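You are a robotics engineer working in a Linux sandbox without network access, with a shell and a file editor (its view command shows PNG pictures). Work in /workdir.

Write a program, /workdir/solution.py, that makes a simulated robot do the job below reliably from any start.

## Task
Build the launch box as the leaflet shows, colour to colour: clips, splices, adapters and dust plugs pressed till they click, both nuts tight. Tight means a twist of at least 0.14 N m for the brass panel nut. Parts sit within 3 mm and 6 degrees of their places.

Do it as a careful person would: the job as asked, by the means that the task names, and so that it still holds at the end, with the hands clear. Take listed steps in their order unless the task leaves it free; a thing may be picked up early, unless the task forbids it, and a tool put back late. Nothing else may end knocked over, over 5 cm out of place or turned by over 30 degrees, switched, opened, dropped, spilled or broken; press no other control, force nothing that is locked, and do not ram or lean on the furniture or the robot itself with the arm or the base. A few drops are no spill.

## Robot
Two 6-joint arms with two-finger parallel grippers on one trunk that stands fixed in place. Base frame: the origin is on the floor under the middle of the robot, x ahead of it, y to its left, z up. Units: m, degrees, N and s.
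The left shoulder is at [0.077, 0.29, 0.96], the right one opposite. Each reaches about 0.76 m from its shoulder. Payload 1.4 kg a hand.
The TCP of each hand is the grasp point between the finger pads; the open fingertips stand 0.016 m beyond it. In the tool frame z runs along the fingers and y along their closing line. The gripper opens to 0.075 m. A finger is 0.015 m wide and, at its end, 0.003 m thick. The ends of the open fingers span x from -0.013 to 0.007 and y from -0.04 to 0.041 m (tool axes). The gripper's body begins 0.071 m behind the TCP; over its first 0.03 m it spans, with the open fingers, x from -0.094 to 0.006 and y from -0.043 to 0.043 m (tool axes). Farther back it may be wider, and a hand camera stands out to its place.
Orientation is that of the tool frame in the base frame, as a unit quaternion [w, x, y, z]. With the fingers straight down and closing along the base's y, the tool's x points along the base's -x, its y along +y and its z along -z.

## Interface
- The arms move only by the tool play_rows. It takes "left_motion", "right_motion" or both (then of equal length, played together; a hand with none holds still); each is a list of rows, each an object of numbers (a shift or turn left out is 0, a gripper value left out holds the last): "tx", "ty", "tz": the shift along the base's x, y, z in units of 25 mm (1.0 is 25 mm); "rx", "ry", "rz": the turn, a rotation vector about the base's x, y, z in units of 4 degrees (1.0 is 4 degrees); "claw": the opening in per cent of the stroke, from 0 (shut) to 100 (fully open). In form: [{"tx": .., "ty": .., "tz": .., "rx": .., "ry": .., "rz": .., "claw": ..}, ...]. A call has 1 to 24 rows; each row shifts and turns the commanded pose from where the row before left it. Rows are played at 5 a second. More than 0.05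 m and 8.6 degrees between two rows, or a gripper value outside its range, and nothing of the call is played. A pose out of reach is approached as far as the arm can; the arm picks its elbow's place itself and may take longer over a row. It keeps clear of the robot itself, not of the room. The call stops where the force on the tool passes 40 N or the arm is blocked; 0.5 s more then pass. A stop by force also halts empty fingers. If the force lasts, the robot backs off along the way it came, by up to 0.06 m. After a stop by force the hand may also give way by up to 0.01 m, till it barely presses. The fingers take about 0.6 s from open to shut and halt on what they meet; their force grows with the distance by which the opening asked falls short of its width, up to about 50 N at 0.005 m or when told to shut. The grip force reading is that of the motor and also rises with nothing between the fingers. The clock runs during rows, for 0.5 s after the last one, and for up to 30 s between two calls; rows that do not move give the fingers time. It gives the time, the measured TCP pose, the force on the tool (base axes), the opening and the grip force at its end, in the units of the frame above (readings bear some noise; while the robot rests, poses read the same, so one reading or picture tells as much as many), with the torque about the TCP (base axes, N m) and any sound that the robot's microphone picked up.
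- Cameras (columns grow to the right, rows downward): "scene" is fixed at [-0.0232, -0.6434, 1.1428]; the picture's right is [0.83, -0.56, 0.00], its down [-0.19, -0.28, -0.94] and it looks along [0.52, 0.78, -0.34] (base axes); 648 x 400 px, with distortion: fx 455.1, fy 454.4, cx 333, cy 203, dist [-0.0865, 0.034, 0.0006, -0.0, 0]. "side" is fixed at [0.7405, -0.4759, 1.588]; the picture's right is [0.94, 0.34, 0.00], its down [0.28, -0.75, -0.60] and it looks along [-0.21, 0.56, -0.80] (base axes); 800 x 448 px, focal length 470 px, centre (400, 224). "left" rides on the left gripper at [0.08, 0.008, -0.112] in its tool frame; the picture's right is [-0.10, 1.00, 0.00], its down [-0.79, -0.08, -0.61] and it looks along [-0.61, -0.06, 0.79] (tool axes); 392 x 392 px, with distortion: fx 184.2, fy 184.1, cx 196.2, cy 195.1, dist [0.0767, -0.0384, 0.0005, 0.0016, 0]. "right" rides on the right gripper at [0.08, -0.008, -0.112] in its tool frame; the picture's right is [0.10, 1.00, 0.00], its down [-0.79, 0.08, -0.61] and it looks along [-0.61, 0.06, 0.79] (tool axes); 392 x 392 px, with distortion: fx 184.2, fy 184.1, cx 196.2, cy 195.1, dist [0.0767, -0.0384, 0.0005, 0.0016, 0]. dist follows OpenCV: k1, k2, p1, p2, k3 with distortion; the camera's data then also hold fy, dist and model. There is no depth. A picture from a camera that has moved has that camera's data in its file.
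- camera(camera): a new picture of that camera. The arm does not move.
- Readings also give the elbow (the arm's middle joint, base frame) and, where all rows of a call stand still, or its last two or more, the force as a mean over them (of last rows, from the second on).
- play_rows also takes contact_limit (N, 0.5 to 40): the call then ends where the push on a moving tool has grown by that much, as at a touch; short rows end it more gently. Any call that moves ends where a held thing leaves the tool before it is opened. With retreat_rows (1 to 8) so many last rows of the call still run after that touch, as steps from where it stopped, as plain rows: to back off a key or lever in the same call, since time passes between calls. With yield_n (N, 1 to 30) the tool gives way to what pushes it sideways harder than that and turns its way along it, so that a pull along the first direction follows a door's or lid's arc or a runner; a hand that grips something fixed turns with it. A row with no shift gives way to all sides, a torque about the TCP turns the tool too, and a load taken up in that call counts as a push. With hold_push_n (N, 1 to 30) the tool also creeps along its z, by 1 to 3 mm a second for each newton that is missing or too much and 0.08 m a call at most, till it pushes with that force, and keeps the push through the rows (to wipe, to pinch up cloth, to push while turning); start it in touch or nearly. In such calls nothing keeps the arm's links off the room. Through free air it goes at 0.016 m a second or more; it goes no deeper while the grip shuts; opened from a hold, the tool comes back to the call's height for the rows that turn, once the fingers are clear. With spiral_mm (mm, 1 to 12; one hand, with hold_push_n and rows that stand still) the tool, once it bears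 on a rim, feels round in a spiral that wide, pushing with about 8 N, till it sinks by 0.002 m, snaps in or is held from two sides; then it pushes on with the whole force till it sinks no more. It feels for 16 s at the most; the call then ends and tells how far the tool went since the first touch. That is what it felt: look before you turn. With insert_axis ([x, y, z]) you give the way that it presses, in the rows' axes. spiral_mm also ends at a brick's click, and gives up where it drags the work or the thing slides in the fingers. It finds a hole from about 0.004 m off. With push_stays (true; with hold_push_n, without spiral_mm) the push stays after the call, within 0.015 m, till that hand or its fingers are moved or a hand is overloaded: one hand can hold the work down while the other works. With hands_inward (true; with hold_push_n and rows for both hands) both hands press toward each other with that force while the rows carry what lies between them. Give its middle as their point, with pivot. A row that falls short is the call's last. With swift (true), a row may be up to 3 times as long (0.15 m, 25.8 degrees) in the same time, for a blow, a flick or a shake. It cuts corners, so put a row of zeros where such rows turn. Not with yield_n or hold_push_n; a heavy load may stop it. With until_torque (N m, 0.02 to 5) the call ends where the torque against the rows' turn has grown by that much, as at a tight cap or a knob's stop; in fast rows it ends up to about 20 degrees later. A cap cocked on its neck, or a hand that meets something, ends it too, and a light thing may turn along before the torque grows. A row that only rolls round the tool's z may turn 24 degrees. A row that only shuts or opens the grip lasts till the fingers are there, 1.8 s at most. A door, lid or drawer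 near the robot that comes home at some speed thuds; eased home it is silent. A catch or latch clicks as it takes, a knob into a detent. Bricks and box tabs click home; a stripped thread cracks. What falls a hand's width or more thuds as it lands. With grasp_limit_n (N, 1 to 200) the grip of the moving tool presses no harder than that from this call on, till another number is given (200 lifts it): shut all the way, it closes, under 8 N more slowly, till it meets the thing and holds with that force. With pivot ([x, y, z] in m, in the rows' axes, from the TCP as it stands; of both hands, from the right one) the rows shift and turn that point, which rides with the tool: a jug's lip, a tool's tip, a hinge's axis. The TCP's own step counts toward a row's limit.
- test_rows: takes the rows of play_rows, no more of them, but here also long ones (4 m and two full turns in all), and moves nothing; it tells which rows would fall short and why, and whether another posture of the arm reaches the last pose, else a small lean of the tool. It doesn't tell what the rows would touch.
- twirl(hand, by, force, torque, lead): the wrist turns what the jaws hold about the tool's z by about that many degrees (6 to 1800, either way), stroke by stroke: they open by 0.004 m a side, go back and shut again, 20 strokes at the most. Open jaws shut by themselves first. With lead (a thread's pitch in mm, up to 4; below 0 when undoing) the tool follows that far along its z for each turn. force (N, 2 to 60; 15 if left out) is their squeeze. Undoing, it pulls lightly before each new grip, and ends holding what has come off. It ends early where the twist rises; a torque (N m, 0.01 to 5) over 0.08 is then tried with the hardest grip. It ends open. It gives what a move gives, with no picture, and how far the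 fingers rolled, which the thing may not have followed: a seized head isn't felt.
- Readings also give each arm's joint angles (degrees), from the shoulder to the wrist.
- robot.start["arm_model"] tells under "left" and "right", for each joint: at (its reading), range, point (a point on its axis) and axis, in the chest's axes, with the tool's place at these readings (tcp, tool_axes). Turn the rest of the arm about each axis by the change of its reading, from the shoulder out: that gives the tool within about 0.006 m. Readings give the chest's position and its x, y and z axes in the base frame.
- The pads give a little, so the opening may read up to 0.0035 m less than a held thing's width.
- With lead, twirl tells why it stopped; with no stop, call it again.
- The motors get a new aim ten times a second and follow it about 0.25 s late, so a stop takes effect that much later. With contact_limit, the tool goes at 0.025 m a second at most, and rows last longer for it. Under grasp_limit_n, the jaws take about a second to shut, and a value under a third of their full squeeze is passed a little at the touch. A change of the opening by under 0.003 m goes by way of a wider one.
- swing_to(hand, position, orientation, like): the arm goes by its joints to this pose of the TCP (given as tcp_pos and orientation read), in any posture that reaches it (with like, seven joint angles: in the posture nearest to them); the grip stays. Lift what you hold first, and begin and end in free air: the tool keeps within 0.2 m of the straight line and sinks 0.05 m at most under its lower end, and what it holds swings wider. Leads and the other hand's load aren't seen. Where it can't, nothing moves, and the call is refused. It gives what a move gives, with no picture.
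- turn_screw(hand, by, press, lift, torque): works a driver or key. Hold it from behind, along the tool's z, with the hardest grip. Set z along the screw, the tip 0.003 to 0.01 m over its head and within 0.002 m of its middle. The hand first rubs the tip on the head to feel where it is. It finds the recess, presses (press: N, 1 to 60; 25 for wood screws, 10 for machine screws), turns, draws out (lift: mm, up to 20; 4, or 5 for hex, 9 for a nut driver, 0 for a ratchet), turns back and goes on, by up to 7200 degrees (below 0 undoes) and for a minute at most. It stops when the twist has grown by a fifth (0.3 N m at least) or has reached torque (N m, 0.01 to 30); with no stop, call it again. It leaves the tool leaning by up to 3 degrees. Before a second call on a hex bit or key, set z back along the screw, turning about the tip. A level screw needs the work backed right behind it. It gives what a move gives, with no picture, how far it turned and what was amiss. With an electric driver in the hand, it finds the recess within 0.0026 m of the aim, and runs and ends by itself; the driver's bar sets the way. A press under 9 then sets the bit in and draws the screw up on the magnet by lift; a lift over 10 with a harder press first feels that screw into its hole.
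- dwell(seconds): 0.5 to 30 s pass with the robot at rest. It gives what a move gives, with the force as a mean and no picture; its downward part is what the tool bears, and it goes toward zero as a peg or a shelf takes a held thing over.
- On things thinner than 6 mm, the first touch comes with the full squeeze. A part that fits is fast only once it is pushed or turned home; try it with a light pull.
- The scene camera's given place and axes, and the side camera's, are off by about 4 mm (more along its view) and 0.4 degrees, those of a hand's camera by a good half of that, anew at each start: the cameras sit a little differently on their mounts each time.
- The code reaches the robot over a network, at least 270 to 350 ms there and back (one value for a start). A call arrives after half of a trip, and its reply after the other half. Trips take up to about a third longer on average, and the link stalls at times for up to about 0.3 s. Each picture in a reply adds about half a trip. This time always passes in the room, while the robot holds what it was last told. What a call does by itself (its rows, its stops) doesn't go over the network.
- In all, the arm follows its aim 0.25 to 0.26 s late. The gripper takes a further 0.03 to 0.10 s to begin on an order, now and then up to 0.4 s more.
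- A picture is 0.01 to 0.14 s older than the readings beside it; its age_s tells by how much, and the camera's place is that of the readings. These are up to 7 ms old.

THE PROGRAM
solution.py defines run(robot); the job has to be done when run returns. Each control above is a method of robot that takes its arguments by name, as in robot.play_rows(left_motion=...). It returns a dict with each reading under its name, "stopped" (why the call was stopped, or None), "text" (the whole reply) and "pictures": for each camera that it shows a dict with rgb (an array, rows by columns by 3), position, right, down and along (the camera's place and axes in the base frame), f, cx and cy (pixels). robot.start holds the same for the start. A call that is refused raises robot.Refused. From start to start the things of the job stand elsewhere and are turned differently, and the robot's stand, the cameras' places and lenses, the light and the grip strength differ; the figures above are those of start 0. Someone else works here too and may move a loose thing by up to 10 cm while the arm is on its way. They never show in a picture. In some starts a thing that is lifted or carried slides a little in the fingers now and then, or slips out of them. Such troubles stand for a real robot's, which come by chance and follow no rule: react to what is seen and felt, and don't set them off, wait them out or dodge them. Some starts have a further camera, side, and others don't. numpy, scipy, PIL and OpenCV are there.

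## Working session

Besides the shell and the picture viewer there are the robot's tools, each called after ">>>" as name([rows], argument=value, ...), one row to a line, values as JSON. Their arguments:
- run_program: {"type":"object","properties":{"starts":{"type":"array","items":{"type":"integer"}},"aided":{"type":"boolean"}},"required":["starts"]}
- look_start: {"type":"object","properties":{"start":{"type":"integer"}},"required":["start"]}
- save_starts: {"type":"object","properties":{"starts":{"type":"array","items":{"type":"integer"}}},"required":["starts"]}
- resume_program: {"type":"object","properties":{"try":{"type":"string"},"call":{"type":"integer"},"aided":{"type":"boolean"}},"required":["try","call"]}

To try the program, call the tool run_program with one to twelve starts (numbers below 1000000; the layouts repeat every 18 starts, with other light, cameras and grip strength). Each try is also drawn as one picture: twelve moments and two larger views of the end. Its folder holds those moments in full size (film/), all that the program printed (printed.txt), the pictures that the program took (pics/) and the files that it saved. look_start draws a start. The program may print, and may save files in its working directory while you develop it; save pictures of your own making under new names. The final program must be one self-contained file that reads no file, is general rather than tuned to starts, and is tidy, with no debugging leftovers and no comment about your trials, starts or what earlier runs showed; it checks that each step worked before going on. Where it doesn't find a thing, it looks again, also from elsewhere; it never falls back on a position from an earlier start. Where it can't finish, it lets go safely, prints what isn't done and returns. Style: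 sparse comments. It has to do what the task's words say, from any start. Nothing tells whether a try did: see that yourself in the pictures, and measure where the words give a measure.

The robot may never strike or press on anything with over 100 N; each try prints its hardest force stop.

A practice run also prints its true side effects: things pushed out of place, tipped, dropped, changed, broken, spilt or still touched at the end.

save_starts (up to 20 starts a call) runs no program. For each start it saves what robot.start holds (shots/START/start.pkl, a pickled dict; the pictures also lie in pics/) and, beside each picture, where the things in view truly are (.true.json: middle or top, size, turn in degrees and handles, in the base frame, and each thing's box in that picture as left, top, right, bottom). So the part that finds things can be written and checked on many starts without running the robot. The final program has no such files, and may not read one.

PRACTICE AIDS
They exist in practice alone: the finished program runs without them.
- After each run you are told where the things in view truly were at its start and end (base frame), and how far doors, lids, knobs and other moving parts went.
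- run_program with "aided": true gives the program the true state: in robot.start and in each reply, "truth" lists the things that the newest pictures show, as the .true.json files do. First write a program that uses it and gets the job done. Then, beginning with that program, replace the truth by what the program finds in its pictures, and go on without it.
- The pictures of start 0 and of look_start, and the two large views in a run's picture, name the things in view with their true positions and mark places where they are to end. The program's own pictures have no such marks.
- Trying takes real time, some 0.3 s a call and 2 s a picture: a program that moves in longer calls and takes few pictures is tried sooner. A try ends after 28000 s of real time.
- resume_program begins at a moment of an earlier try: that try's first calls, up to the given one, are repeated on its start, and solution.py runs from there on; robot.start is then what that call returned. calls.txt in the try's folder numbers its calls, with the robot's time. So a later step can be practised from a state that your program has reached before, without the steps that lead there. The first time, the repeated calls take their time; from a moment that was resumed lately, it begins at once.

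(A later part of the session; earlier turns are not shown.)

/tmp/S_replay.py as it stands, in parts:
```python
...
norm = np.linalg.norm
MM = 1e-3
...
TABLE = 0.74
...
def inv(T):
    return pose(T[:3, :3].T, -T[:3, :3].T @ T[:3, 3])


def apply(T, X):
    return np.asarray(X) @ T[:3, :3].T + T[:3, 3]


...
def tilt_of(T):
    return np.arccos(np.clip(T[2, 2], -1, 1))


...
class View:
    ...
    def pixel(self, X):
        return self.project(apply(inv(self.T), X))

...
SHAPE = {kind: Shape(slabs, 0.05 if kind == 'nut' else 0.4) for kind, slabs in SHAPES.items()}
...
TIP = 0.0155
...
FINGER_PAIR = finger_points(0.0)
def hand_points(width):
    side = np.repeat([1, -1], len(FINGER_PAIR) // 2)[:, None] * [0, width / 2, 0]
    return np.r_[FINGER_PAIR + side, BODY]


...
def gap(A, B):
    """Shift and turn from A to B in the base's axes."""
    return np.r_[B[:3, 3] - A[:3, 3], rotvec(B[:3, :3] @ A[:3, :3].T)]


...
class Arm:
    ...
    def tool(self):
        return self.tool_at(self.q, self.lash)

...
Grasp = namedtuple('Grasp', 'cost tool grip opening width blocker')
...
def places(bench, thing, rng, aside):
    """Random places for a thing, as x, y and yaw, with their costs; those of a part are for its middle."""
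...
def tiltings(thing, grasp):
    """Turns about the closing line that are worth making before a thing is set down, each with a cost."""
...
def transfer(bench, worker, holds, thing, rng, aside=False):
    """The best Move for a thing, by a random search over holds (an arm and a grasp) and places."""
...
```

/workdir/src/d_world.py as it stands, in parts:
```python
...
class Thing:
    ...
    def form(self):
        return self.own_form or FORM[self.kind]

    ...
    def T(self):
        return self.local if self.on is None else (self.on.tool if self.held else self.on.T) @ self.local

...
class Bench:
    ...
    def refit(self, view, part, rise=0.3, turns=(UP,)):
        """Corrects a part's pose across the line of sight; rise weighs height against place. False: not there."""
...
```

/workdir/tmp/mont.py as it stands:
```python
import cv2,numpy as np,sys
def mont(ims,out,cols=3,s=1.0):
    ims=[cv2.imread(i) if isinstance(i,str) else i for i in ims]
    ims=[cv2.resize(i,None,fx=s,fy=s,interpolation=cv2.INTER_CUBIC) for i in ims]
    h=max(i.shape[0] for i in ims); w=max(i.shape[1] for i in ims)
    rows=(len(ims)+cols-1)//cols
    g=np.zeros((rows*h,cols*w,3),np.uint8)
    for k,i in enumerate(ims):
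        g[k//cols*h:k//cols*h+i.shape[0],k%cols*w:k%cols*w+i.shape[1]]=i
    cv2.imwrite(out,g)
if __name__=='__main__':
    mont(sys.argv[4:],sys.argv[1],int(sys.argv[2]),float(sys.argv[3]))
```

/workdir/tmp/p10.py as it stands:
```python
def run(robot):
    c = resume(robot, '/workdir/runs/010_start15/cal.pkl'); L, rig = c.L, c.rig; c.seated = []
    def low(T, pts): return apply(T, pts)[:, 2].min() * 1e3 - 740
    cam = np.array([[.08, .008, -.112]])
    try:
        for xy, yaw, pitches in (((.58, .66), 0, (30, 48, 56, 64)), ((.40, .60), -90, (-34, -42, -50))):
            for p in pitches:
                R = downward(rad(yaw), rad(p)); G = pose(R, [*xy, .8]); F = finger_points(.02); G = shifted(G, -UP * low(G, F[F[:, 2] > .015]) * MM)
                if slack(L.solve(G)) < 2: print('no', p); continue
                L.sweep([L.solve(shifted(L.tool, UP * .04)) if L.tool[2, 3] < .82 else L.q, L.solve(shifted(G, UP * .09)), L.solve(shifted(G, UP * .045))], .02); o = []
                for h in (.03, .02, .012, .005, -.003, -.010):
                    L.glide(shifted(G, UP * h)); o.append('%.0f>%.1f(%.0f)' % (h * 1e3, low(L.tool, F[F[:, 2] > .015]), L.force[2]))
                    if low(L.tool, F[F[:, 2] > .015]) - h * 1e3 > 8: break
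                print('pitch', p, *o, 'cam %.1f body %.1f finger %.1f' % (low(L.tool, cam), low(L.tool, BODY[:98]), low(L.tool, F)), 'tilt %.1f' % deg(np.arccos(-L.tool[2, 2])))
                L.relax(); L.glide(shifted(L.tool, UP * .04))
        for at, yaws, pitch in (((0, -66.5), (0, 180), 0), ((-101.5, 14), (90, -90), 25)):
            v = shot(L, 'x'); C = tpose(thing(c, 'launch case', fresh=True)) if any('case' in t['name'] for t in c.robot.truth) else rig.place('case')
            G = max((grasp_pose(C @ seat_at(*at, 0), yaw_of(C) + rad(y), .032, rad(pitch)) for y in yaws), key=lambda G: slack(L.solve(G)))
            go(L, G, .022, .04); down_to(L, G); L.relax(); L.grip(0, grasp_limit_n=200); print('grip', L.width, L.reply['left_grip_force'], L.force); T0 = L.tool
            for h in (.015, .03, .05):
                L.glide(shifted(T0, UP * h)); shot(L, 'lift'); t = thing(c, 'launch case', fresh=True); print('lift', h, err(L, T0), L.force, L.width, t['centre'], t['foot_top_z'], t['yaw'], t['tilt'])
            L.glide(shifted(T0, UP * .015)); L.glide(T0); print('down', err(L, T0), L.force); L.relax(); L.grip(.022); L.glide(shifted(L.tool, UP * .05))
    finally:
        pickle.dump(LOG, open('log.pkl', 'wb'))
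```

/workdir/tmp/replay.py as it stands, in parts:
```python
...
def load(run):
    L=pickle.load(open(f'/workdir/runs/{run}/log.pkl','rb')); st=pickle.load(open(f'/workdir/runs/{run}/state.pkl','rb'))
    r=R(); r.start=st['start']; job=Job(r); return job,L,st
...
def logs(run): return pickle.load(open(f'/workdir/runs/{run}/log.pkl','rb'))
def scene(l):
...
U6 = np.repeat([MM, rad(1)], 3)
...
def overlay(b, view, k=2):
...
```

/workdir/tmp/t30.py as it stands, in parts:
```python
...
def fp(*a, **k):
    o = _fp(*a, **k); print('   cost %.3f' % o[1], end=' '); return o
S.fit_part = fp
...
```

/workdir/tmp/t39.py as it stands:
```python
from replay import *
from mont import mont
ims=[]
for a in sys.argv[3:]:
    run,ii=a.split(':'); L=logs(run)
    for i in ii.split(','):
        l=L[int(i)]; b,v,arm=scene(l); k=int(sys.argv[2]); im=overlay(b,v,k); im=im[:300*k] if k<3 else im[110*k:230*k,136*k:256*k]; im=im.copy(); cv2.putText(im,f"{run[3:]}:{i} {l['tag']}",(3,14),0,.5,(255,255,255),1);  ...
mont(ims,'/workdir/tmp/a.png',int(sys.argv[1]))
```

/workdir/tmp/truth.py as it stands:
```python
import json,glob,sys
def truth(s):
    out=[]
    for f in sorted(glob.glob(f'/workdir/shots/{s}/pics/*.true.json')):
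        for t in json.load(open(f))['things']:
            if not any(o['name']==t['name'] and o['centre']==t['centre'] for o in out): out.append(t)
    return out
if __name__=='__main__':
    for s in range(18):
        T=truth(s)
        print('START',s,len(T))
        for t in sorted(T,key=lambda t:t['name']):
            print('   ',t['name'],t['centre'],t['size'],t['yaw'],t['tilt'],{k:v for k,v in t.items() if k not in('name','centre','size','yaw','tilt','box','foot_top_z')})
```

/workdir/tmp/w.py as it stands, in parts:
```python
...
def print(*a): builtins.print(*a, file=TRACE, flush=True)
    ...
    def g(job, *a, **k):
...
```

```bash
cd /workdir/tmp && cat > t36.py <<'E'
from replay import *
from mont import mont
_fp = S.fit_part
COST=[0]
def fp(*a, **k):
    o = _fp(*a, **k); COST[0]=o[1]; return o
S.fit_part = fp
ims=[]
for run in sys.argv[2:]:
    L = logs(run); ref=None
    for i, l in enumerate(L[:-1]):
        if l['tag'].endswith(('slid',' take')) and any(k in l['tag'] for k in sys.argv[1].split(',')):
            b, v, arm = scene(l)
            if l['tag'].endswith('take'):
                p=min(b.loose,key=lambda p:norm(p.centre-v.tool[:3,3])); nxt=[T for k,h,T,on in L[i+1]['things'] if on=='held']
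                if not nxt: continue
                p.on=arm; ref=p.local=inv(L[i+1]['tool'])@nxt[0]
            else: p = arm.load; p.local=ref
            if p.kind not in SHAPE or ref is None: continue
            before = p.local
            ok = b.refit(v, p, rise=3, turns=[] if p.form.lathed else [v.tool[:3, 1]]); print(run[-2:],i,p.kind,p.hue,l['tag'][-5:],'cost %.3f'%COST[0], ok, 'tilt %.1f'%(gap(before, p.local) / U6)[4], 'mid', (apply(p.local, p.form.middle) - apply(before, p.form.middle)) / MM)
            uv=v.pixel(p.centre).astype(int); im=overlay(b,v,4)[(uv[1]-25)*4:(uv[1]+25)*4,(uv[0]-25)*4:(uv[0]+25)*4].copy(); cv2.putText(im,f"{run[-2:]} {i} {l['tag'][-5:]}",(3,14),0,.5,(255,255,255),1); ims.append(im)
mont(ims[:35],'/workdir/tmp/a.png',7)
E
python3 t36.py "plug,teal" 027_start16 027_start13
```

```text
16 108 adapter 5  take cost 0.015 True tilt -5.6 mid [-0.01 -0.02 -0.06]
16 109 adapter 5  slid cost 0.046 True tilt -11.4 mid [-0.3   0.09 -1.76]
16 110 adapter 5  slid cost 0.022 True tilt -4.7 mid [-0.   -0.11 -0.1 ]
16 115 adapter 5  take cost 0.025 True tilt -9.6 mid [-0.13 -0.57 -1.11]
16 116 adapter 5  slid cost 0.080 True tilt -7.4 mid [-0.19 -0.61 -1.32]
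16 123 plug 6  take cost 0.017 True tilt -1.4 mid [0.05 0.03 0.14]
16 124 plug 6  slid cost 0.019 True tilt 0.3 mid [-0.09  0.1  -0.32]
16 129 plug 6  take cost 0.034 True tilt -5.1 mid [ 0.07 -0.04  0.38]
16 130 plug 6  slid cost 0.034 False tilt 0.0 mid [0. 0. 0.]
16 131 plug 6  slid cost 0.020 True tilt -6.4 mid [ 0.03 -0.36 -0.08]
16 136 plug 6  take cost 0.020 False tilt 0.0 mid [0. 0. 0.]
16 137 plug 6  slid cost 0.020 False tilt 0.0 mid [0. 0. 0.]
16 138 plug 6  slid cost 0.020 False tilt 0.0 mid [0. 0. 0.]
16 143 plug 6  take cost 0.016 True tilt -4.1 mid [ 0.04 -0.04  0.23]
16 144 plug 6  slid cost 0.016 False tilt 0.0 mid [0. 0. 0.]
16 145 plug 6  slid cost 0.025 True tilt 0.8 mid [-0.16 -0.32 -1.14]
16 150 plug 6  take cost 0.020 True tilt -5.3 mid [0.05 0.03 0.26]
16 151 plug 6  slid cost 0.020 False tilt 0.0 mid [0. 0. 0.]
16 152 plug 6  slid cost 0.017 True tilt -2.4 mid [ 0.07 -0.04  0.32]
16 161 plug 6  take cost 0.017 False tilt 0.0 mid [0. 0. 0.]
16 162 plug 6  slid cost 0.017 False tilt 0.0 mid [0. 0. 0.]
16 167 plug 6  take cost 0.021 True tilt -5.3 mid [ 0.13 -0.79  0.44]
13 109 adapter 5  take cost 0.013 True tilt -5.3 mid [ 0.14 -0.38  0.93]
13 110 adapter 5  slid cost 0.012 True tilt -2.9 mid [ 0.17 -0.4   1.08]
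13 115 adapter 5  take cost 0.013 True tilt -3.6 mid [-0.04 -0.7  -0.56]
13 116 adapter 5  slid cost 0.041 True tilt -3.2 mid [ 0.34 -0.71  1.33]
13 117 adapter 5  slid cost 0.011 True tilt -5.5 mid [ 0.57 -0.53  2.54]
13 122 adapter 5  take cost 0.013 True tilt -4.9 mid [-0.32  1.25 -0.85]
13 123 adapter 5  slid cost 0.034 True tilt -4.6 mid [-0.42  1.3  -1.21]
13 124 adapter 5  slid cost 0.014 True tilt -5.2 mid [-0.32  1.2  -0.9 ]
13 129 adapter 5  take cost 0.011 True tilt -2.0 mid [ 0.05 -0.35  0.12]
13 130 adapter 5  slid cost 0.021 True tilt -3.2 mid [ 0.04 -0.35 -0.01]
13 143 plug 6  take cost 0.021 False tilt 0.0 mid [0. 0. 0.]
13 144 plug 6  slid cost 0.021 False tilt 0.0 mid [0. 0. 0.]
13 149 plug 6  take cost 0.020 True tilt 1.0 mid [-0.01  0.   -0.06]
13 150 plug 6  slid cost 0.020 False tilt 0.0 mid [0. 0. 0.]
13 151 plug 6  slid cost 0.032 True tilt -2.2 mid [ 0.01 -0.09  0.02]
13 156 plug 6  take cost 0.021 True tilt 0.0 mid [0. 0. 0.]
13 157 plug 6  slid cost 0.085 True tilt -9.1 mid [-0.14 -0.13 -0.77]
13 158 plug 6  slid cost 0.021 True tilt 0.5 mid [0.01 0.02 0.12]
13 163 plug 6  take cost 0.052 True tilt -4.1 mid [ 0.1  -0.05  0.49]
13 164 plug 6  slid cost 0.110 True tilt -4.6 mid [-0.12 -0.05 -0.68]
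```

View /workdir/tmp/a.png

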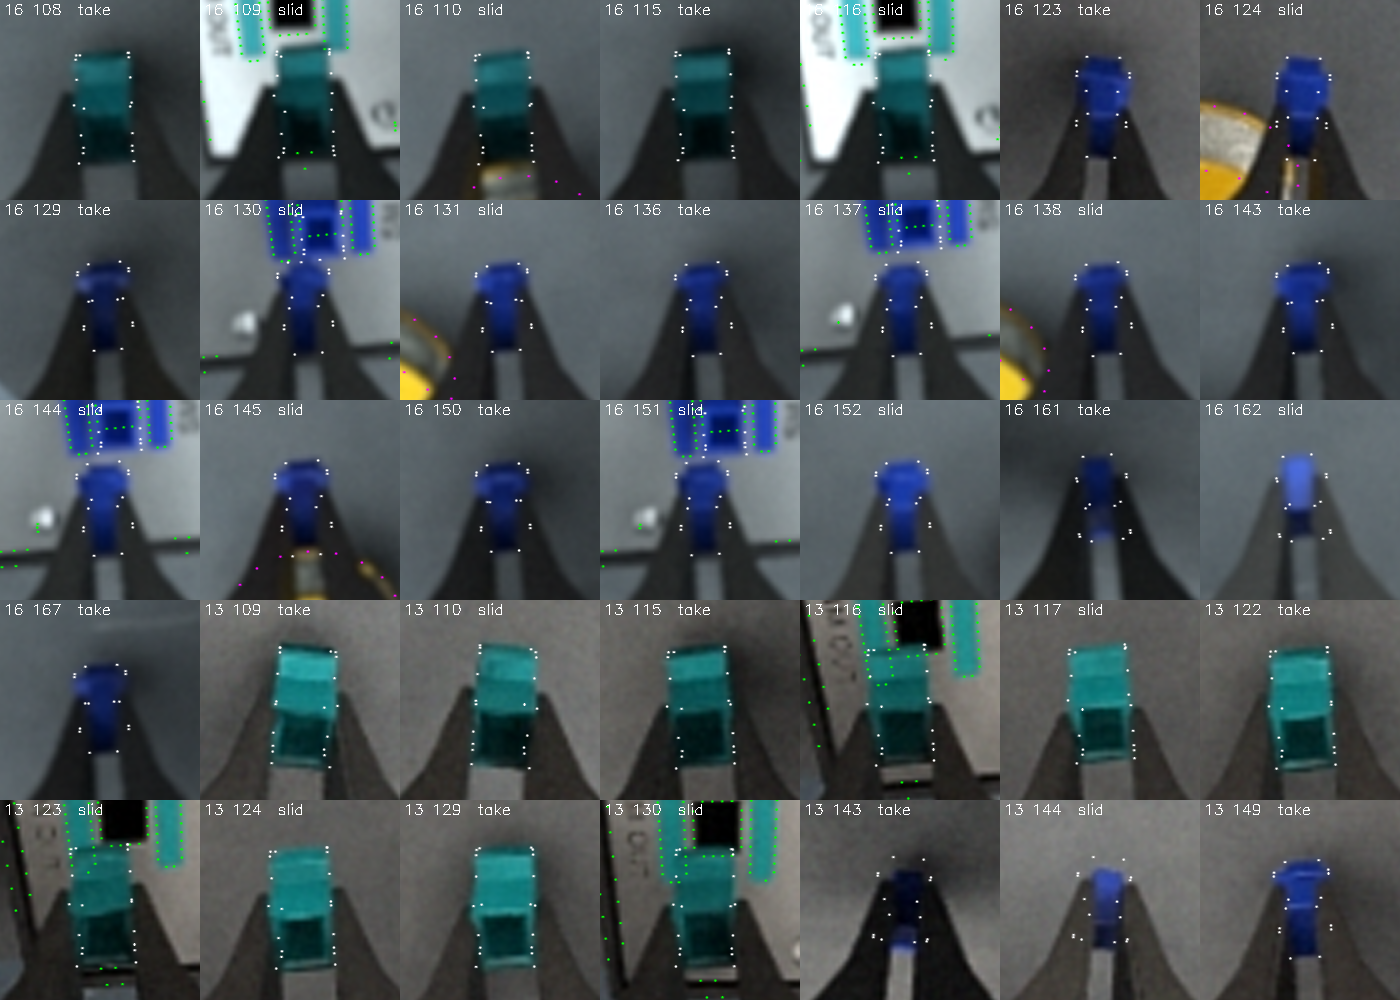

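```bash
cd /workdir && f(){ sed 's/^ *//; s/play_rows None//; s/(left hand)//; s/; the commanded.*//' | cut -c1-135; }; echo == 4; sed -n 4,32p runs/027_start4/trace.txt | f; echo == 6; grep -n "" runs/027_start6/trace.txt | sed -n '/do splice 1/,$p' | head -52 | f
```

```text
== 4
268 #213 bring_case 
268 #213  locate case/None(534,161,0.0 y63 t0)
285 #220  shift case/None(538,161,0.0 y64 t0)
285 #220   clear place/None(405,539,0.0 y-64 t0) case/None(538,161,0.0 y64 t0)
285 #220   take left case/None(538,161,0.0 y64 t0) G(c0.2 p0 o19)
Trying again: the case has slipped out.
! 240 play_rows stopped in row 1 : the held thing left the tool
Trying again: the left arm stopped: stopped in row 1 : the held thing left the tool
317 #245 bring_case 
317 #245  locate case/None(549,152,0.0 y64 t0)
weak case 0.11 pic 42
weak case 0.10 pic 43
323 #249   search 
464 #335  shift case/None(526,166,0.0 y64 t0)
464 #335   clear place/None(413,535,0.0 y-57 t0) case/None(526,166,0.0 y64 t0)
464 #335    inspect spool/3(414,503,10.3 y0 t0)
-> True spool/3(413,500,0.0 y3 t0)
483 #348    shift spool/3(413,500,0.0 y3 t0)
483 #348     take left spool/3(413,500,0.0 y3 t0) G(c0.2 p0 o72)
-> width 54.8 grip [ 0.85  0.53  0.7   0.58 -1.04  0.05]
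527 #388     set_down left 
548 #405   take left case/None(526,166,0.0 y64 t0) G(c0.1 p0 o19)
-> width 3.0 grip [-1.81 -0.02 -0.19  0.11  0.25 -0.02]
588 #443   set_down left 
609 #458  locate case/None(416,537,0.0 y-57 t0)
646 #490 do panel
646 #490  locate panel/None(586,408,0.0 y-159 t0)
671 #512  take left panel/None(584,407,0.0 y-159 t0) G(c3.8 p20 o29)
-> width 13.7 grip [-0.84 -0.19  1.51  0.16 -0.13  0.21]
== 6
24:  387 #258 do splice 1
25:  387 #258  inspect splice/7(691,184,-1.3 y0 t0)
26:            -> True splice/7(690,184,0.0 y113 t0)
27:  402 #271  shift splice/7(690,184,0.0 y113 t0)
28:  402 #271   take left splice/7(690,184,0.0 y113 t0) G(c4.9 p48 o29)
29:             -> width 5.3 grip [ 2.81  0.    0.24  0.   -0.49 -0.  ]
30:  431 #295   set_down left 
31:  442 #302  inspect splice/7(462,256,0.0 y-160 t0)
32:            -> True splice/7(463,256,0.0 y21 t0)
33:  462 #317  take left splice/7(463,256,0.0 y21 t0) G(c4.2 p0 o22)
34:            -> width 5.3 grip [-2.5   0.38 -0.58 -0.   -0.13  0.9 ]
35:  476 #328  fit splice 1
36:  ! 348 swing_to None ['heard: snap']
37:         touch 1 aim [0. 0.] at [0.23 0.17] out [0.26 0.96] rot [-0.06  0.33  0.02] sunk 4.1 F [-0.8  0.   1.2] J6 101
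38:  505 #353 do splice 2
39:  505 #353  inspect splice/7(440,-20,10.5 y0 t0)
40:            -> True splice/7(442,-20,13.5 y1 t0)
41:  518 #363  shift splice/7(442,-20,13.5 y1 t0)
42:  518 #363   take left splice/7(442,-20,13.5 y1 t0) G(c0.6 p10 o22)
43:  ! 376 play_rows stopped in row 1 : the held thing left the tool
44:Trying again: the left arm stopped: stopped in row 1 : the held thing left the tool
45:  542 #380 do splice 2
46:  542 #380  inspect splice/7(440,-19,13.4 y0 t0)
47:            -> True splice/7(441,-19,11.7 y-2 t0)
48:  551 #386  shift splice/7(441,-19,11.7 y-2 t0)
49:  551 #386   take left splice/7(441,-19,11.7 y-2 t0) G(c1.3 p36 o22)
50:             -> width 5.3 grip [ 0.74 -0.18 -0.12  0.   -0.2  -0.74]
51:  567 #397   set_down left 
52:  582 #407  inspect splice/7(461,257,0.0 y34 t0)
53:            -> True splice/7(460,257,0.0 y35 t0)
54:  588 #411  take left splice/7(460,257,0.0 y35 t0) G(c3.4 p0 o22)
55:            -> width 5.6 grip [-1.93  0.69  1.77 -0.   -0.18  2.28]
56:  609 #427  fit splice 2
57:         touch 1 aim [0. 0.] at [-2.05  0.39] out [-0.43 -0.9 ] rot [ 0.01 -0.17  1.24] sunk -0.0 F [-4.2 -2.8  3.1] J6 -57
58:         touch 2 aim [ 0.25 -0.01] at [-0.31  2.32] out [-0.46 -0.89] rot [ 0.69  0.42 -0.27] sunk 0.6 F [-3.  -3.   3.3] J6 -56
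59:         touch 3 aim [ 0.24 -0.26] at [-0.34  0.64] out [-0.45 -0.89] rot [0.7  0.2  0.08] sunk 2.8 F [-7.4 -4.1  2.2] J6 -56
60:         touch 4 aim [ 0.48 -0.52] at [2.02 0.78] out [-0.45 -0.89] rot [ 1.28  0.69 -0.4 ] sunk 2.2 F [-7.5 -3.8  1.6] J6 -56
61:         touch 5 aim [ 0.22 -0.76] at [0.19 0.66] out [-0.45 -0.89] rot [ 0.49 -0.39  0.24] sunk 4.0 F [-1.7 -1.4  1.3] J6 -57
62:         touch 6 aim [ 0.23 -1.  ] at [-1.89 -0.24] out [-0.44 -0.9 ] rot [0.27 0.46 1.1 ] sunk 0.1 F [-3.9 -2.5  4.1] J6 -57
63:         touch 7 aim [ 0.45 -1.02] at [-0.18  0.84] out [-0.46 -0.89] rot [ 0.35  0.49 -0.29] sunk 3.5 F [-4.5 -1.6  1.7] J6 -56
64:         touch 8 aim [ 0.47 -1.26] at [-3.9  -0.59] out [-0.44 -0.9 ] rot [ 0.46 -0.    0.75] sunk 0.1 F [-2.6 -0.8  3.8] J6 -57
65:         touch 9 aim [ 0.43 -1.27] at [-1.3  -1.89] out [-0.46 -0.89] rot [ 0.33 -0.35 -0.67] sunk -0.3 F [-3.2 -1.7  3.7] J6 -56
66:         touch 10 aim [ 0.7  -1.04] at [-1.77 -0.44] out [-0.46 -0.89] rot [ 0.31  0.14 -0.52] sunk 0.1 F [-4.6 -3.2  3.2] J6 -56
67:         touch 11 aim [ 0.71 -1.03] at [ 0.84 -2.62] out [-0.44 -0.9 ] rot [0.42 0.37 0.13] sunk -0.3 F [-4.3 -1.7  6.3] J6 -57
68:         touch 12 aim [ 0.72 -0.78] at [ 1.11 -2.11] out [-0.45 -0.89] rot [ 0.38  0.39 -0.02] sunk -0.1 F [-3.2 -1.1  4.5] J6 -56
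69:         touch 13 aim [ 0.72 -0.78] at [ 0.26 -1.55] out [-0.45 -0.89] rot [ 0.31  0.35 -0.27] sunk -0.2 F [-3.7 -2.1  3.8] J6 -56
70:         touch 14 aim [ 1.47 -0.58] at [3.15 0.7 ] out [-0.46 -0.89] rot [ 1.22  1.06 -0.67] sunk 3.5 F [-7.8 -2.6  3.1] J6 -56
71:Trying again: the splice does not go in.
72:Trying again: no way to move the splice.
73:Trying again: no way to move the splice.
74:Trying again: no way to move the splice.
75:Trying again: no way to move the splice.
```

```bash
cd /workdir/tmp && python3 - <<'E'
from replay import *
for run in ('027_start6',):
    L=logs(run); print([(i,l['tag'][-10:]) for i,l in enumerate(L) if i>72])
E
python3 t39.py 5 3 027_start6:73,74,75,76,87,88,89,90,91,92,95,97,99,101,108
```

```text
[(73, 'ice 1 take'), (74, 'ice 1 slid'), (75, 'seat_frame'), (76, 'seat_frame'), (77, ' 2 look_at'), (78, ' 2 look_at'), (79, 'ce 2 sight'), (80, 'ce 2 sight'), (81, ' 2 look_at'), (82, ' 2 look_at'), (83, 'ce 2 sight'), (84, 'ce 2 sight'), (85, 'ice 2 take'), (86, 'ice 2 slid'), (87, ' 2 look_at'), (88, ' 2 look_at'), (89, 'ce 2 sight'), (90, 'ce 2 sight'), (91, 'ice 2 take'), (92, 'ice 2 slid'), (93, 'seat_frame'), (94, 'seat_frame'), (95, 'seat_frame'), (96, 'seat_frame'), (97, 'seat_frame'), (98, 'seat_frame'), (99, 'seat_frame'), (100, 'seat_frame'), (101, 'seat_frame'), (102, 'seat_frame'), (103, 'seat_frame'), (104, 'seat_frame'), (105, 'seat_frame'), (106, 'seat_frame'), (107, 'seat_frame'), (108, 'seat_frame')]
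```

View /workdir/tmp/a.png

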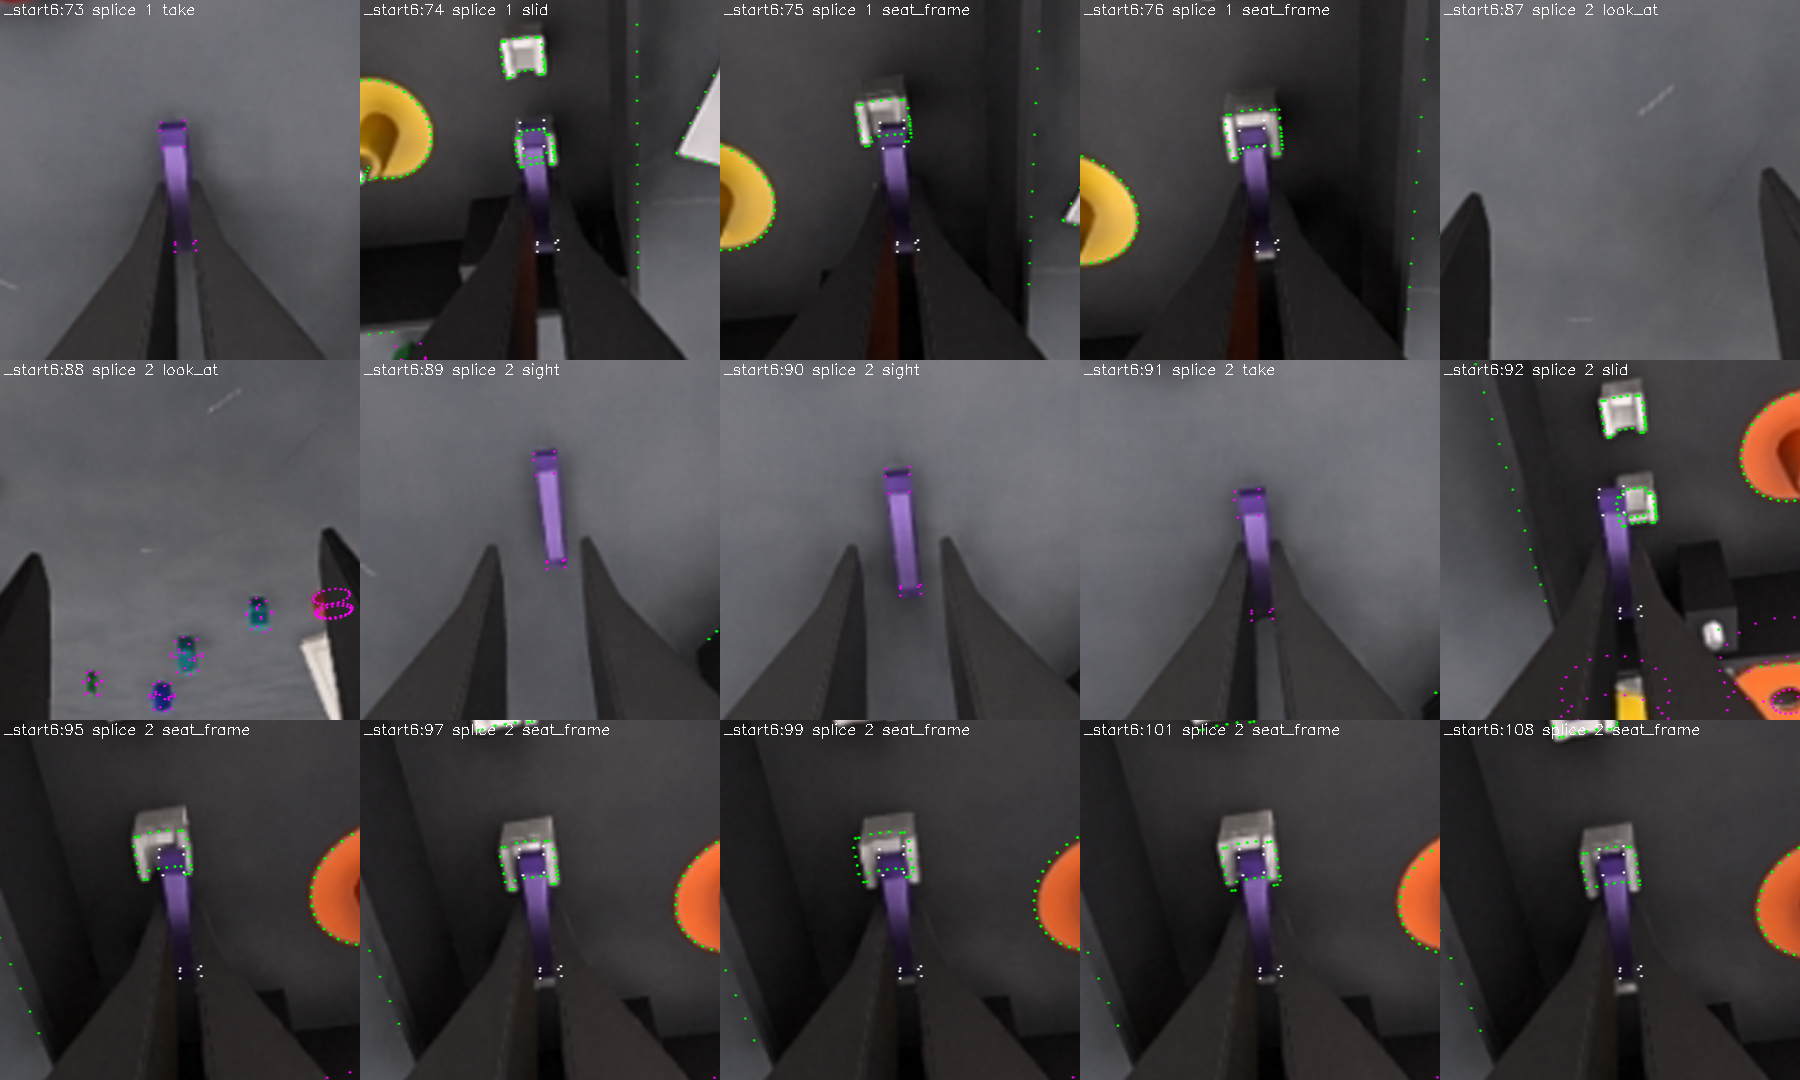

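```bash
cd /workdir/tmp && cat > t40.py <<'E'
from replay import *
import re
for s in (0,1,6,7,11,17):
    L=logs(f'027_start{s}')
    for i,l in enumerate(L):
        if l['tag'].endswith('slid') and 'splice' in l['tag'] and L[i+1]['tag'].endswith('seat_frame'):
            b,v,arm=scene(l); g=arm.load.local; 
            pre=[T for k,h,T,on in L[i-1]['things'] if k=='splice']; pre=min(pre,key=lambda T:norm(T[:3,3]-L[i-1]['tool'][:3,3]))
            print(s,i,'foot in tool',g[:3,3]/MM,'before grip',(inv(L[i-1]['tool'])@pre)[:3,3]/MM,'tip z',(apply(L[i-1]['tool'],[0,0,TIP])[2]-TABLE)/MM//.1/10,'w',l['width']/MM)
E
python3 t40.py; cd ..; for s in 0 1 7 11 17; do echo == $s; sed -n '/do splice 1/,/do panel/p' runs/027_start$s/trace.txt | grep "touch\| fit \|snap" | sed 's/^ *//; s/play_rows None//' | cut -c1-135; done; sed -n '425,470p' runs/027_start6/calls.txt | tr '\n' ';' | cut -c1-1200
```

```text
0 60 foot in tool [-3.36  0.65 15.8 ] before grip [-2.78 -2.06 15.8 ] tip z 0.3 w 5.4
0 76 foot in tool [-1.1   0.74 17.15] before grip [-0.7   1.09 17.16] tip z 1.6 w 5.4
1 58 foot in tool [-0.79 -0.72 16.11] before grip [-0.54  0.75 16.25] tip z 0.7 w 5.3
1 72 foot in tool [ 0.67 -0.18 16.02] before grip [-0.03  1.23 15.92] tip z 0.4 w 5.3
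6 74 foot in tool [ 2.5   0.38 17.58] before grip [ 2.45  0.14 17.57] tip z 2.0 w 5.3
6 92 foot in tool [ 1.93  0.69 15.23] before grip [ 1.33 -1.19 15.17] tip z -0.4 w 5.6
7 61 foot in tool [-0.36  1.09 16.83] before grip [-0.25 -0.31 16.83] tip z 1.2 w 5.3
7 116 foot in tool [-0.01  1.04 16.5 ] before grip [-0.85  1.19 16.44] tip z 0.9 w 5.3
11 63 foot in tool [-1.26 -1.26 17.1 ] before grip [-1.13  0.16 17.12] tip z 1.5 w 5.3
11 73 foot in tool [ 0.6  -1.18 16.9 ] before grip [ 0.9  -1.81 16.93] tip z 1.4 w 5.3
17 68 foot in tool [-3.15 -0.16 15.11] before grip [-1.69 -2.34 15.17] tip z -0.3 w 5.4
17 88 foot in tool [-2.45 -1.71 17.43] before grip [-2.6  -0.25 16.93] tip z 1.4 w 5.4
== 0
354 #249  fit splice 1
touch 1 aim [0. 0.] at [-0.31 -2.93] out [ 0. -1.] rot [-0.61  0.33  0.12] sunk -0.0 F [-2.1 -3.5  3.6] J6 -80
touch 2 aim [0. 0.] at [0.47 0.22] out [ 0.01 -1.  ] rot [ 0.8  -0.14  0.24] sunk 3.9 F [-0.8  0.3  1.6] J6 -80
! 289  ['heard: snap']
494 #352  fit splice 2
! 367 swing_to None ['heard: snap']
touch 1 aim [0. 0.] at [ 0.45 -0.08] out [-0.21  0.98] rot [-0.06 -0.44  0.58] sunk 3.4 F [-2.4 -0.2  3.1] J6 75
== 1
491 #396  fit splice 1
! 422 swing_to None ['heard: snap']
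touch 1 aim [0. 0.] at [-0.06 -1.21] out [0.17 0.99] rot [ 0.47 -0.4  -0.51] sunk 4.9 F [-2.9  0.1  2.9] J6 91
637 #512  fit splice 2
touch 1 aim [0. 0.] at [-2.74  0.3 ] out [-0.37 -0.93] rot [0.41 0.4  0.25] sunk 1.6 F [-2.4 -2.4  3.7] J6 -65
touch 2 aim [0. 0.] at [-1.64  0.07] out [-0.35 -0.94] rot [0.01 0.   1.51] sunk 2.0 F [-3.  -2.6  3.1] J6 -66
! 584  ['heard: snap']
== 7
411 #324  fit splice 1
touch 1 aim [0. 0.] at [0.36 0.48] out [ 0.14 -0.99] rot [-0.08  0.38 -0.75] sunk 2.6 F [-2.1  0.7  2. ] J6 -87
! 342  ['heard: snap']
551 #425  fit splice 2
857 #664  fit splice 2
! 686 swing_to None ['heard: snap']
touch 1 aim [0. 0.] at [0.05 0.28] out [-0.33  0.94] rot [0.29 0.12 1.07] sunk 4.8 F [-4.8  2.5  2.9] J6 69
== 11
405 #287  fit splice 1
touch 1 aim [0. 0.] at [ 2.95 -0.73] out [-0.5  -0.87] rot [-0.08  0.16  0.42] sunk -0.3 F [-1.6 -1.4  5.4] J6 -56
touch 2 aim [0. 0.] at [ 0.54 -1.3 ] out [-0.51 -0.86] rot [ 0.23  0.35 -0.17] sunk 1.7 F [-2.4 -1.8  2.9] J6 -55
! 328  ['heard: snap']
492 #355  fit splice 2
touch 1 aim [0. 0.] at [ 1.96 -2.81] out [-0.37 -0.93] rot [ 0.05  0.25 -0.38] sunk -1.3 F [-2.5 -2.2  5.5] J6 -63
touch 2 aim [0. 0.] at [ 0.24 -1.17] out [-0.37 -0.93] rot [-0.69 -0.25 -0.67] sunk 2.9 F [-2.5 -1.3  3.8] J6 -63
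! 403  ['heard: snap']
== 17
517 #368  fit splice 1
touch 1 aim [0. 0.] at [3.24 0.77] out [ 0.05 -1.  ] rot [-0.24  0.36 -1.39] sunk 1.4 F [-1.7  0.4  4.8] J6 -88
touch 2 aim [0. 0.] at [1.41 1.13] out [ 0.05 -1.  ] rot [ 0.15  0.06 -0.98] sunk 2.2 F [-2.7 -0.6  4.1] J6 -89
touch 3 aim [-0.26 -0.24] at [1.49 1.99] out [ 0.05 -1.  ] rot [ 0.62 -0.35 -0.85] sunk 1.8 F [-2.5 -1.2  4. ] J6 -89
touch 4 aim [-0.25 -0.25] at [-0.54 -0.28] out [ 0.07 -1.  ] rot [ 0.99 -0.23  0.18] sunk 5.6 F [-2.5 -1.9  2.4] J6 -90
! 454  ['heard: snap']
774 #567  fit splice 2
touch 1 aim [0. 0.] at [-0.24 -0.85] out [-0.3   0.95] rot [ 0.27 -0.05 -0.64] sunk 3.2 F [-2.2  0.9  2.9] J6 63
! 596  ['heard: snap']
425 606.3 s play_rows;426 606.6 s camera;427 608.7 s play_rows;428 613.0 s play_rows;429 613.4 s camera;430 614.9 s dwell;431 615.5 s camera;432 617.0 s play_rows;433 618.9 s play_rows;434 619.3 s camera;435 620.6 s swing_to;436 621.7 s swing_to;437 622.8 s swing_to;438 623.9 s swing_to;439 624.9 s swing_to;440 625.3 s camera;441 628.4 s play_rows;442 631.3 s play_rows;443 632.5 s swing_to;444 633.6 s swing_to;445 634.8 s swing_to;446 635.9 s swing_to;447 637.0 s swing_to;448 638.1 s swing_to;449 639.2 s swing_to;450 639.5 s camera;451 642.6 s play_rows;452 645.5 s play_rows;453 646.6 s swing_to;454 647.7 s swing_to;455 648.8 s swing_to;456 649.9 s swing_to;457 651.0 s swing_to;458 652.1 s swing_to;459 653.1 s swing_to;460 654.2 s swing_to;461 655.4 s swing_to;462 655.8 s camera;463 658.9 s play_rows;464 661.9 s play_rows;465 663.0 s swing_to;466 664.1 s swing_to;467 665.3 s swing_to;468 666.4 s swing_to;469 667.5 s swing_to;470 668.6 s swing_to;
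```

```bash
cd /workdir/tmp && ls ../runs/027_start6/*.pkl | xargs -n1 basename | tr '\n' ' '; cat >> replay.py <<'E'
def state(run, name):
    for n in ('Spy',): setattr(S, n, object)
    return pickle.load(open(f'/workdir/runs/{run}/{name}.pkl', 'rb'))
E
python3 - <<'E'
from replay import *
import glob
f=sorted(glob.glob('/workdir/runs/027_start6/tr_*.pkl'))[-1].split('/')[-1][:-4]
job=state('027_start6',f); b=job.bench; arm=job.left; th=arm.load
print(th.local, b.edges, th.girth)
spots,costs=places(b,th,job.rng,False); print(len(spots),costs[:5])
g=Grasp(0,arm.tool,th.local,arm.width+.012,arm.width,None); print(tiltings(th,g))
try: print(transfer(b,arm,[(arm,g)],th,job.rng).cost)
except Trouble as e: print(e)
print(apply(arm.tool,hand_points(.017))[:,2].min(), apply(arm.tool,FINGER_PAIR)[:,2].min(), np.degrees(tilt_of(arm.tool)))
E
```

```text
log.pkl st_258.pkl st_353.pkl st_380.pkl tr_377.pkl tr_591.pkl tr_593.pkl tr_595.pkl tr_597.pkl tr_598.pkl tr_599.pkl tr_600.pkl tr_601.pkl tr_602.pkl tr_603.pkl tr_604.pkl tr_605.pkl tr_606.pkl tr_607.pkl tr_608.pkl [[-1.    0.04  0.    0.  ]
 [ 0.04  1.    0.    0.  ]
 [-0.    0.   -1.    0.02]
 [ 0.    0.    0.    1.  ]] [0.33 0.76] 0.019226223362643537
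947 [0.03 0.04 0.07 0.08 0.1 ]
[(np.float64(-0.020793233126763185), 0)]
no way to move the splice
0.8564010474271462 0.8566965735067814 177.5809440021097
```

```bash
cd /workdir/tmp && python3 - <<'E'
from replay import *
job=state('027_start6','tr_608'); b=job.bench; arm=job.left; th=arm.load
_c=S.crowding; out=[]
def c(things,tool,o):
    r=_c(things,tool,o); X=apply(tool,hand_points(o)); out.append((r[0],(X[:,2].min()-TABLE)/MM)); return r
S.crowding=c
g=Grasp(0,arm.tool,th.local,arm.width+.012,arm.width,None)
try: print(transfer(b,arm,[(arm,g)],th,job.rng).cost)
except Trouble as e: print(e)
print(len(out),out[:5])
E
```

```text
no way to move the splice
1829 [(inf, np.float64(0.2940435881423342)), (inf, np.float64(0.2940435881423342)), (inf, np.float64(0.2940435881423342)), (inf, np.float64(0.2940435881423342)), (inf, np.float64(0.2940435881423342))]
```

```bash
cd /workdir && ls runs/027_start0 | grep -v pkl | tr '\n' ' '; f(){ sed 's/^ *//; s/play_rows None//; s/(left hand)//; s/; the commanded.*//; s/play_rows stopped//' | cut -c1-125; }; for s in 0 1 11 17 7; do echo == $s; sed -n '/fit nut 1/,$p' runs/027_start$s/trace.txt | grep -v "inspect\|-> True\|-> width\|weak" | head -24 | f; done
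```

```text
calls.txt film film.png pics printed.txt solution.py trace.txt trouble_1058.png == 0
710 #536  fit nut 1
touch 1 aim [0. 0.] at [ 0.33 -2.  ] out [ 0.22 -0.97] rot [-1.57  0.25  1.72] sunk -4.6 F [-0.9 -0.8  7.9] J6 -93
touch 2 aim [0. 0.] at [-2.42 -1.02] out [ 0.2  -0.98] rot [ 0.03 -0.05  0.73] sunk -0.0 F [-2.7 -2.4  4.8] J6 -92
touch 3 aim [0. 0.] at [-2.98 -2.47] out [ 0.18 -0.98] rot [-0.95  0.06 -0.68] sunk 0.1 F [-2.5 -3.1  5.2] J6 -91
touch 4 aim [0. 0.] at [-2.98 -0.06] out [ 0.2  -0.98] rot [-0.41  1.4   0.43] sunk 0.2 F [-1.8 -2.6  4.3] J6 -92
touch 5 aim [0. 0.] at [0.26 0.81] out [ 0.2  -0.98] rot [ 0.18 -0.08  0.39] sunk -0.0 F [-0.7 -2.3  4.3] J6 -92
893 #649   tighten case/None(417,505,0.0 y-55 t0) 
! 679  in row 7 : the torque grew by the amount asked
! 700  in row 4 : the torque grew by the amount asked
! 727  in row 9 : the torque grew by the amount asked
! 754  in row 6 : the torque grew by the amount asked
! 781  in row 5 : the torque grew by the amount asked
! 800  in row 5 : the torque grew by the amount asked
1099 #804 do nut 2
1117 #817  shift nut/3(472,-80,0.0 y-9 t0)
1117 #817   take right nut/3(472,-80,0.0 y-9 t0) G(c0.3 p10 o37)
1148 #836   set_down right 
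! 843  ['heard: thud']
-> False nut/3(341,42,0.0 y-7 t0)
-> False nut/3(338,616,1.2 y0 t0)
-> False plug/3(344,126,-0.1 y0 t0)
1217 #871  search 
-> False plug/3(344,156,16.6 y0 t0)
1373 #953  search 
== 1
879 #735  fit nut 1
touch 1 aim [0. 0.] at [ 0.77 -0.18] out [ 0.24 -0.97] rot [ 0.31 -0.55  2.36] sunk 0.6 F [-3.5  0.   5. ] J6 -99
930 #775   tighten case/None(393,484,0.0 y101 t0) 
! 915  in row 11 : the torque grew by the amount asked
! 934  in row 4 : the torque grew by the amount asked
1192 #938 do nut 2
1207 #946  shift nut/3(671,-104,0.0 y12 t0)
1207 #946   take right nut/3(671,-104,0.0 y12 t0) G(c1.9 p43 o37)
1221 #958   set_down right 
1256 #979  take left nut/3(419,142,0.0 y7 t0) G(c1.2 p0 o37)
1297 #1017  fit nut 2
touch 1 aim [0. 0.] at [-2.34 -2.62] out [ 0.12 -0.99] rot [0.33 0.37 1.29] sunk -3.4 F [-3.  -3.2  4.4] J6 -93
touch 2 aim [0. 0.] at [-0.01 -1.68] out [ 0.05 -1.  ] rot [ 0.45  0.73 -2.92] sunk -3.7 F [-4.  -3.4  5.4] J6 -89
1386 #1081   tighten case/None(392,483,0.0 y102 t0) 
! 1248  in row 15 : the held thing left the tool
! 1267  in row 4 : the torque grew by the amount asked
END t 1680 calls 1273 cpu 37 pics 128
== 11
654 #486  fit nut 1
Trying again: the nut has moved in the fingers.
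674 #500 set_down left 
694 #511 do nut 1
709 #526  take left nut/3(436,201,0.0 y-2 t0) G(c0.8 p0 o37)
732 #546  fit nut 1
touch 1 aim [0. 0.] at [ 0.38 -3.43] out [ 0.18 -0.98] rot [-0.11  1.02  1.41] sunk -3.8 F [-4.2 -3.9  3. ] J6 -96
785 #586   tighten case/None(420,498,0.0 y-89 t0) 
! 727  in row 5 : the torque grew by the amount asked
! 780  in row 4 : the torque grew by the amount asked
1107 #784 do nut 2
1118 #791  shift nut/3(480,-243,0.0 y-1 t0)
1118 #791   take right nut/3(480,-243,0.0 y-1 t0) G(c0.4 p20 o37)
1139 #807   set_down right 
1173 #825  take left nut/3(396,128,0.0 y-2 t0) G(c1.4 p0 o37)
1189 #838  fit nut 2
touch 1 aim [0. 0.] at [ 3.5  -1.42] out [ 0.18 -0.98] rot [-0.4   0.33  1.66] sunk -1.6 F [-3.2 -1.6  6.6] J6 -95
touch 2 aim [0. 0.] at [-1.08 -0.22] out [ 0.13 -0.99] rot [ 0.08 -0.42 -0.61] sunk -0.2 F [-3.3 -2.3  5.5] J6 -92
1274 #898   tighten case/None(423,500,0.0 y-89 t0) 
! 971  in row 5 : the torque grew by the amount asked
! 1011  in row 4 : the torque grew by the amount asked
! 1028  in row 5 : the torque grew by the amount asked
END t 1483 calls 1034 cpu 32 pics 137
== 17
983 #729  fit nut 1
touch 1 aim [0. 0.] at [-0.43 -0.61] out [ 0.06 -1.  ] rot [-0.46  1.58 -3.06] sunk -2.2 F [-1.4 -2.   6.4] J6 -90
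1028 #762   tighten case/None(445,417,0.0 y-64 t0) 
! 876  in row 12 : the torque grew by the amount asked
! 885  in row 3 : the torque grew by the amount asked
1274 #889 do nut 2
1285 #894  shift nut/3(642,-248,0.0 y8 t0)
1285 #894   take right nut/3(642,-248,0.0 y8 t0) G(c1.5 p36 o37)
1300 #906   set_down right 
1337 #926  take left nut/3(431,168,0.0 y-6 t0) G(c1.0 p0 o37)
1366 #950  fit nut 2
touch 1 aim [0. 0.] at [-0.06  0.32] out [ 0.14 -0.99] rot [-0.1  -0.14  1.64] sunk -0.5 F [-1.2  1.3  4. ] J6 -95
1391 #963   tighten case/None(446,419,0.0 y-65 t0) 
! 1016  in row 9 : the torque grew by the amount asked
! 1054  in row 5 : the torque grew by the amount asked
! 1087  in row 5 : the torque grew by the amount asked
! 1114  in row 9 : the torque grew by the amount asked
! 1124  in row 5 : the torque grew by the amount asked
END t 1678 calls 1130 cpu 35 pics 151
== 7
1085 #838  fit nut 1
touch 1 aim [0. 0.] at [ 3.36 -0.39] out [ 0.21 -0.98] rot [ 0.46  0.23 -6.61] sunk -4.4 F [-5.7 -2.2  6.6] J6 -92
1112 #855   tighten case/None(497,208,0.0 y-89 t0) 
! 965  in row 12 : the torque grew by the amount asked
! 975  in row 3 : the torque grew by the amount asked
1337 #979 do nut 2
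-> False plug/3(736,-391,-7.6 y0 t0)
-> False plug/3(404,-391,-11.0 y0 t0)
-> False plug/3(634,-389,-7.2 y0 t0)
1399 #1018  search 
-> False adapter/3(387,-390,-0.4 y0 t0)
-> False adapter/3(673,-391,-11.6 y0 t0)
-> False plug/3(455,-391,-1.3 y0 t0)
-> False plug/3(699,-390,-8.0 y0 t0)
1633 #1167  search 
ENOUGH
END t 1633 calls 1167 cpu 51 pics 208
```

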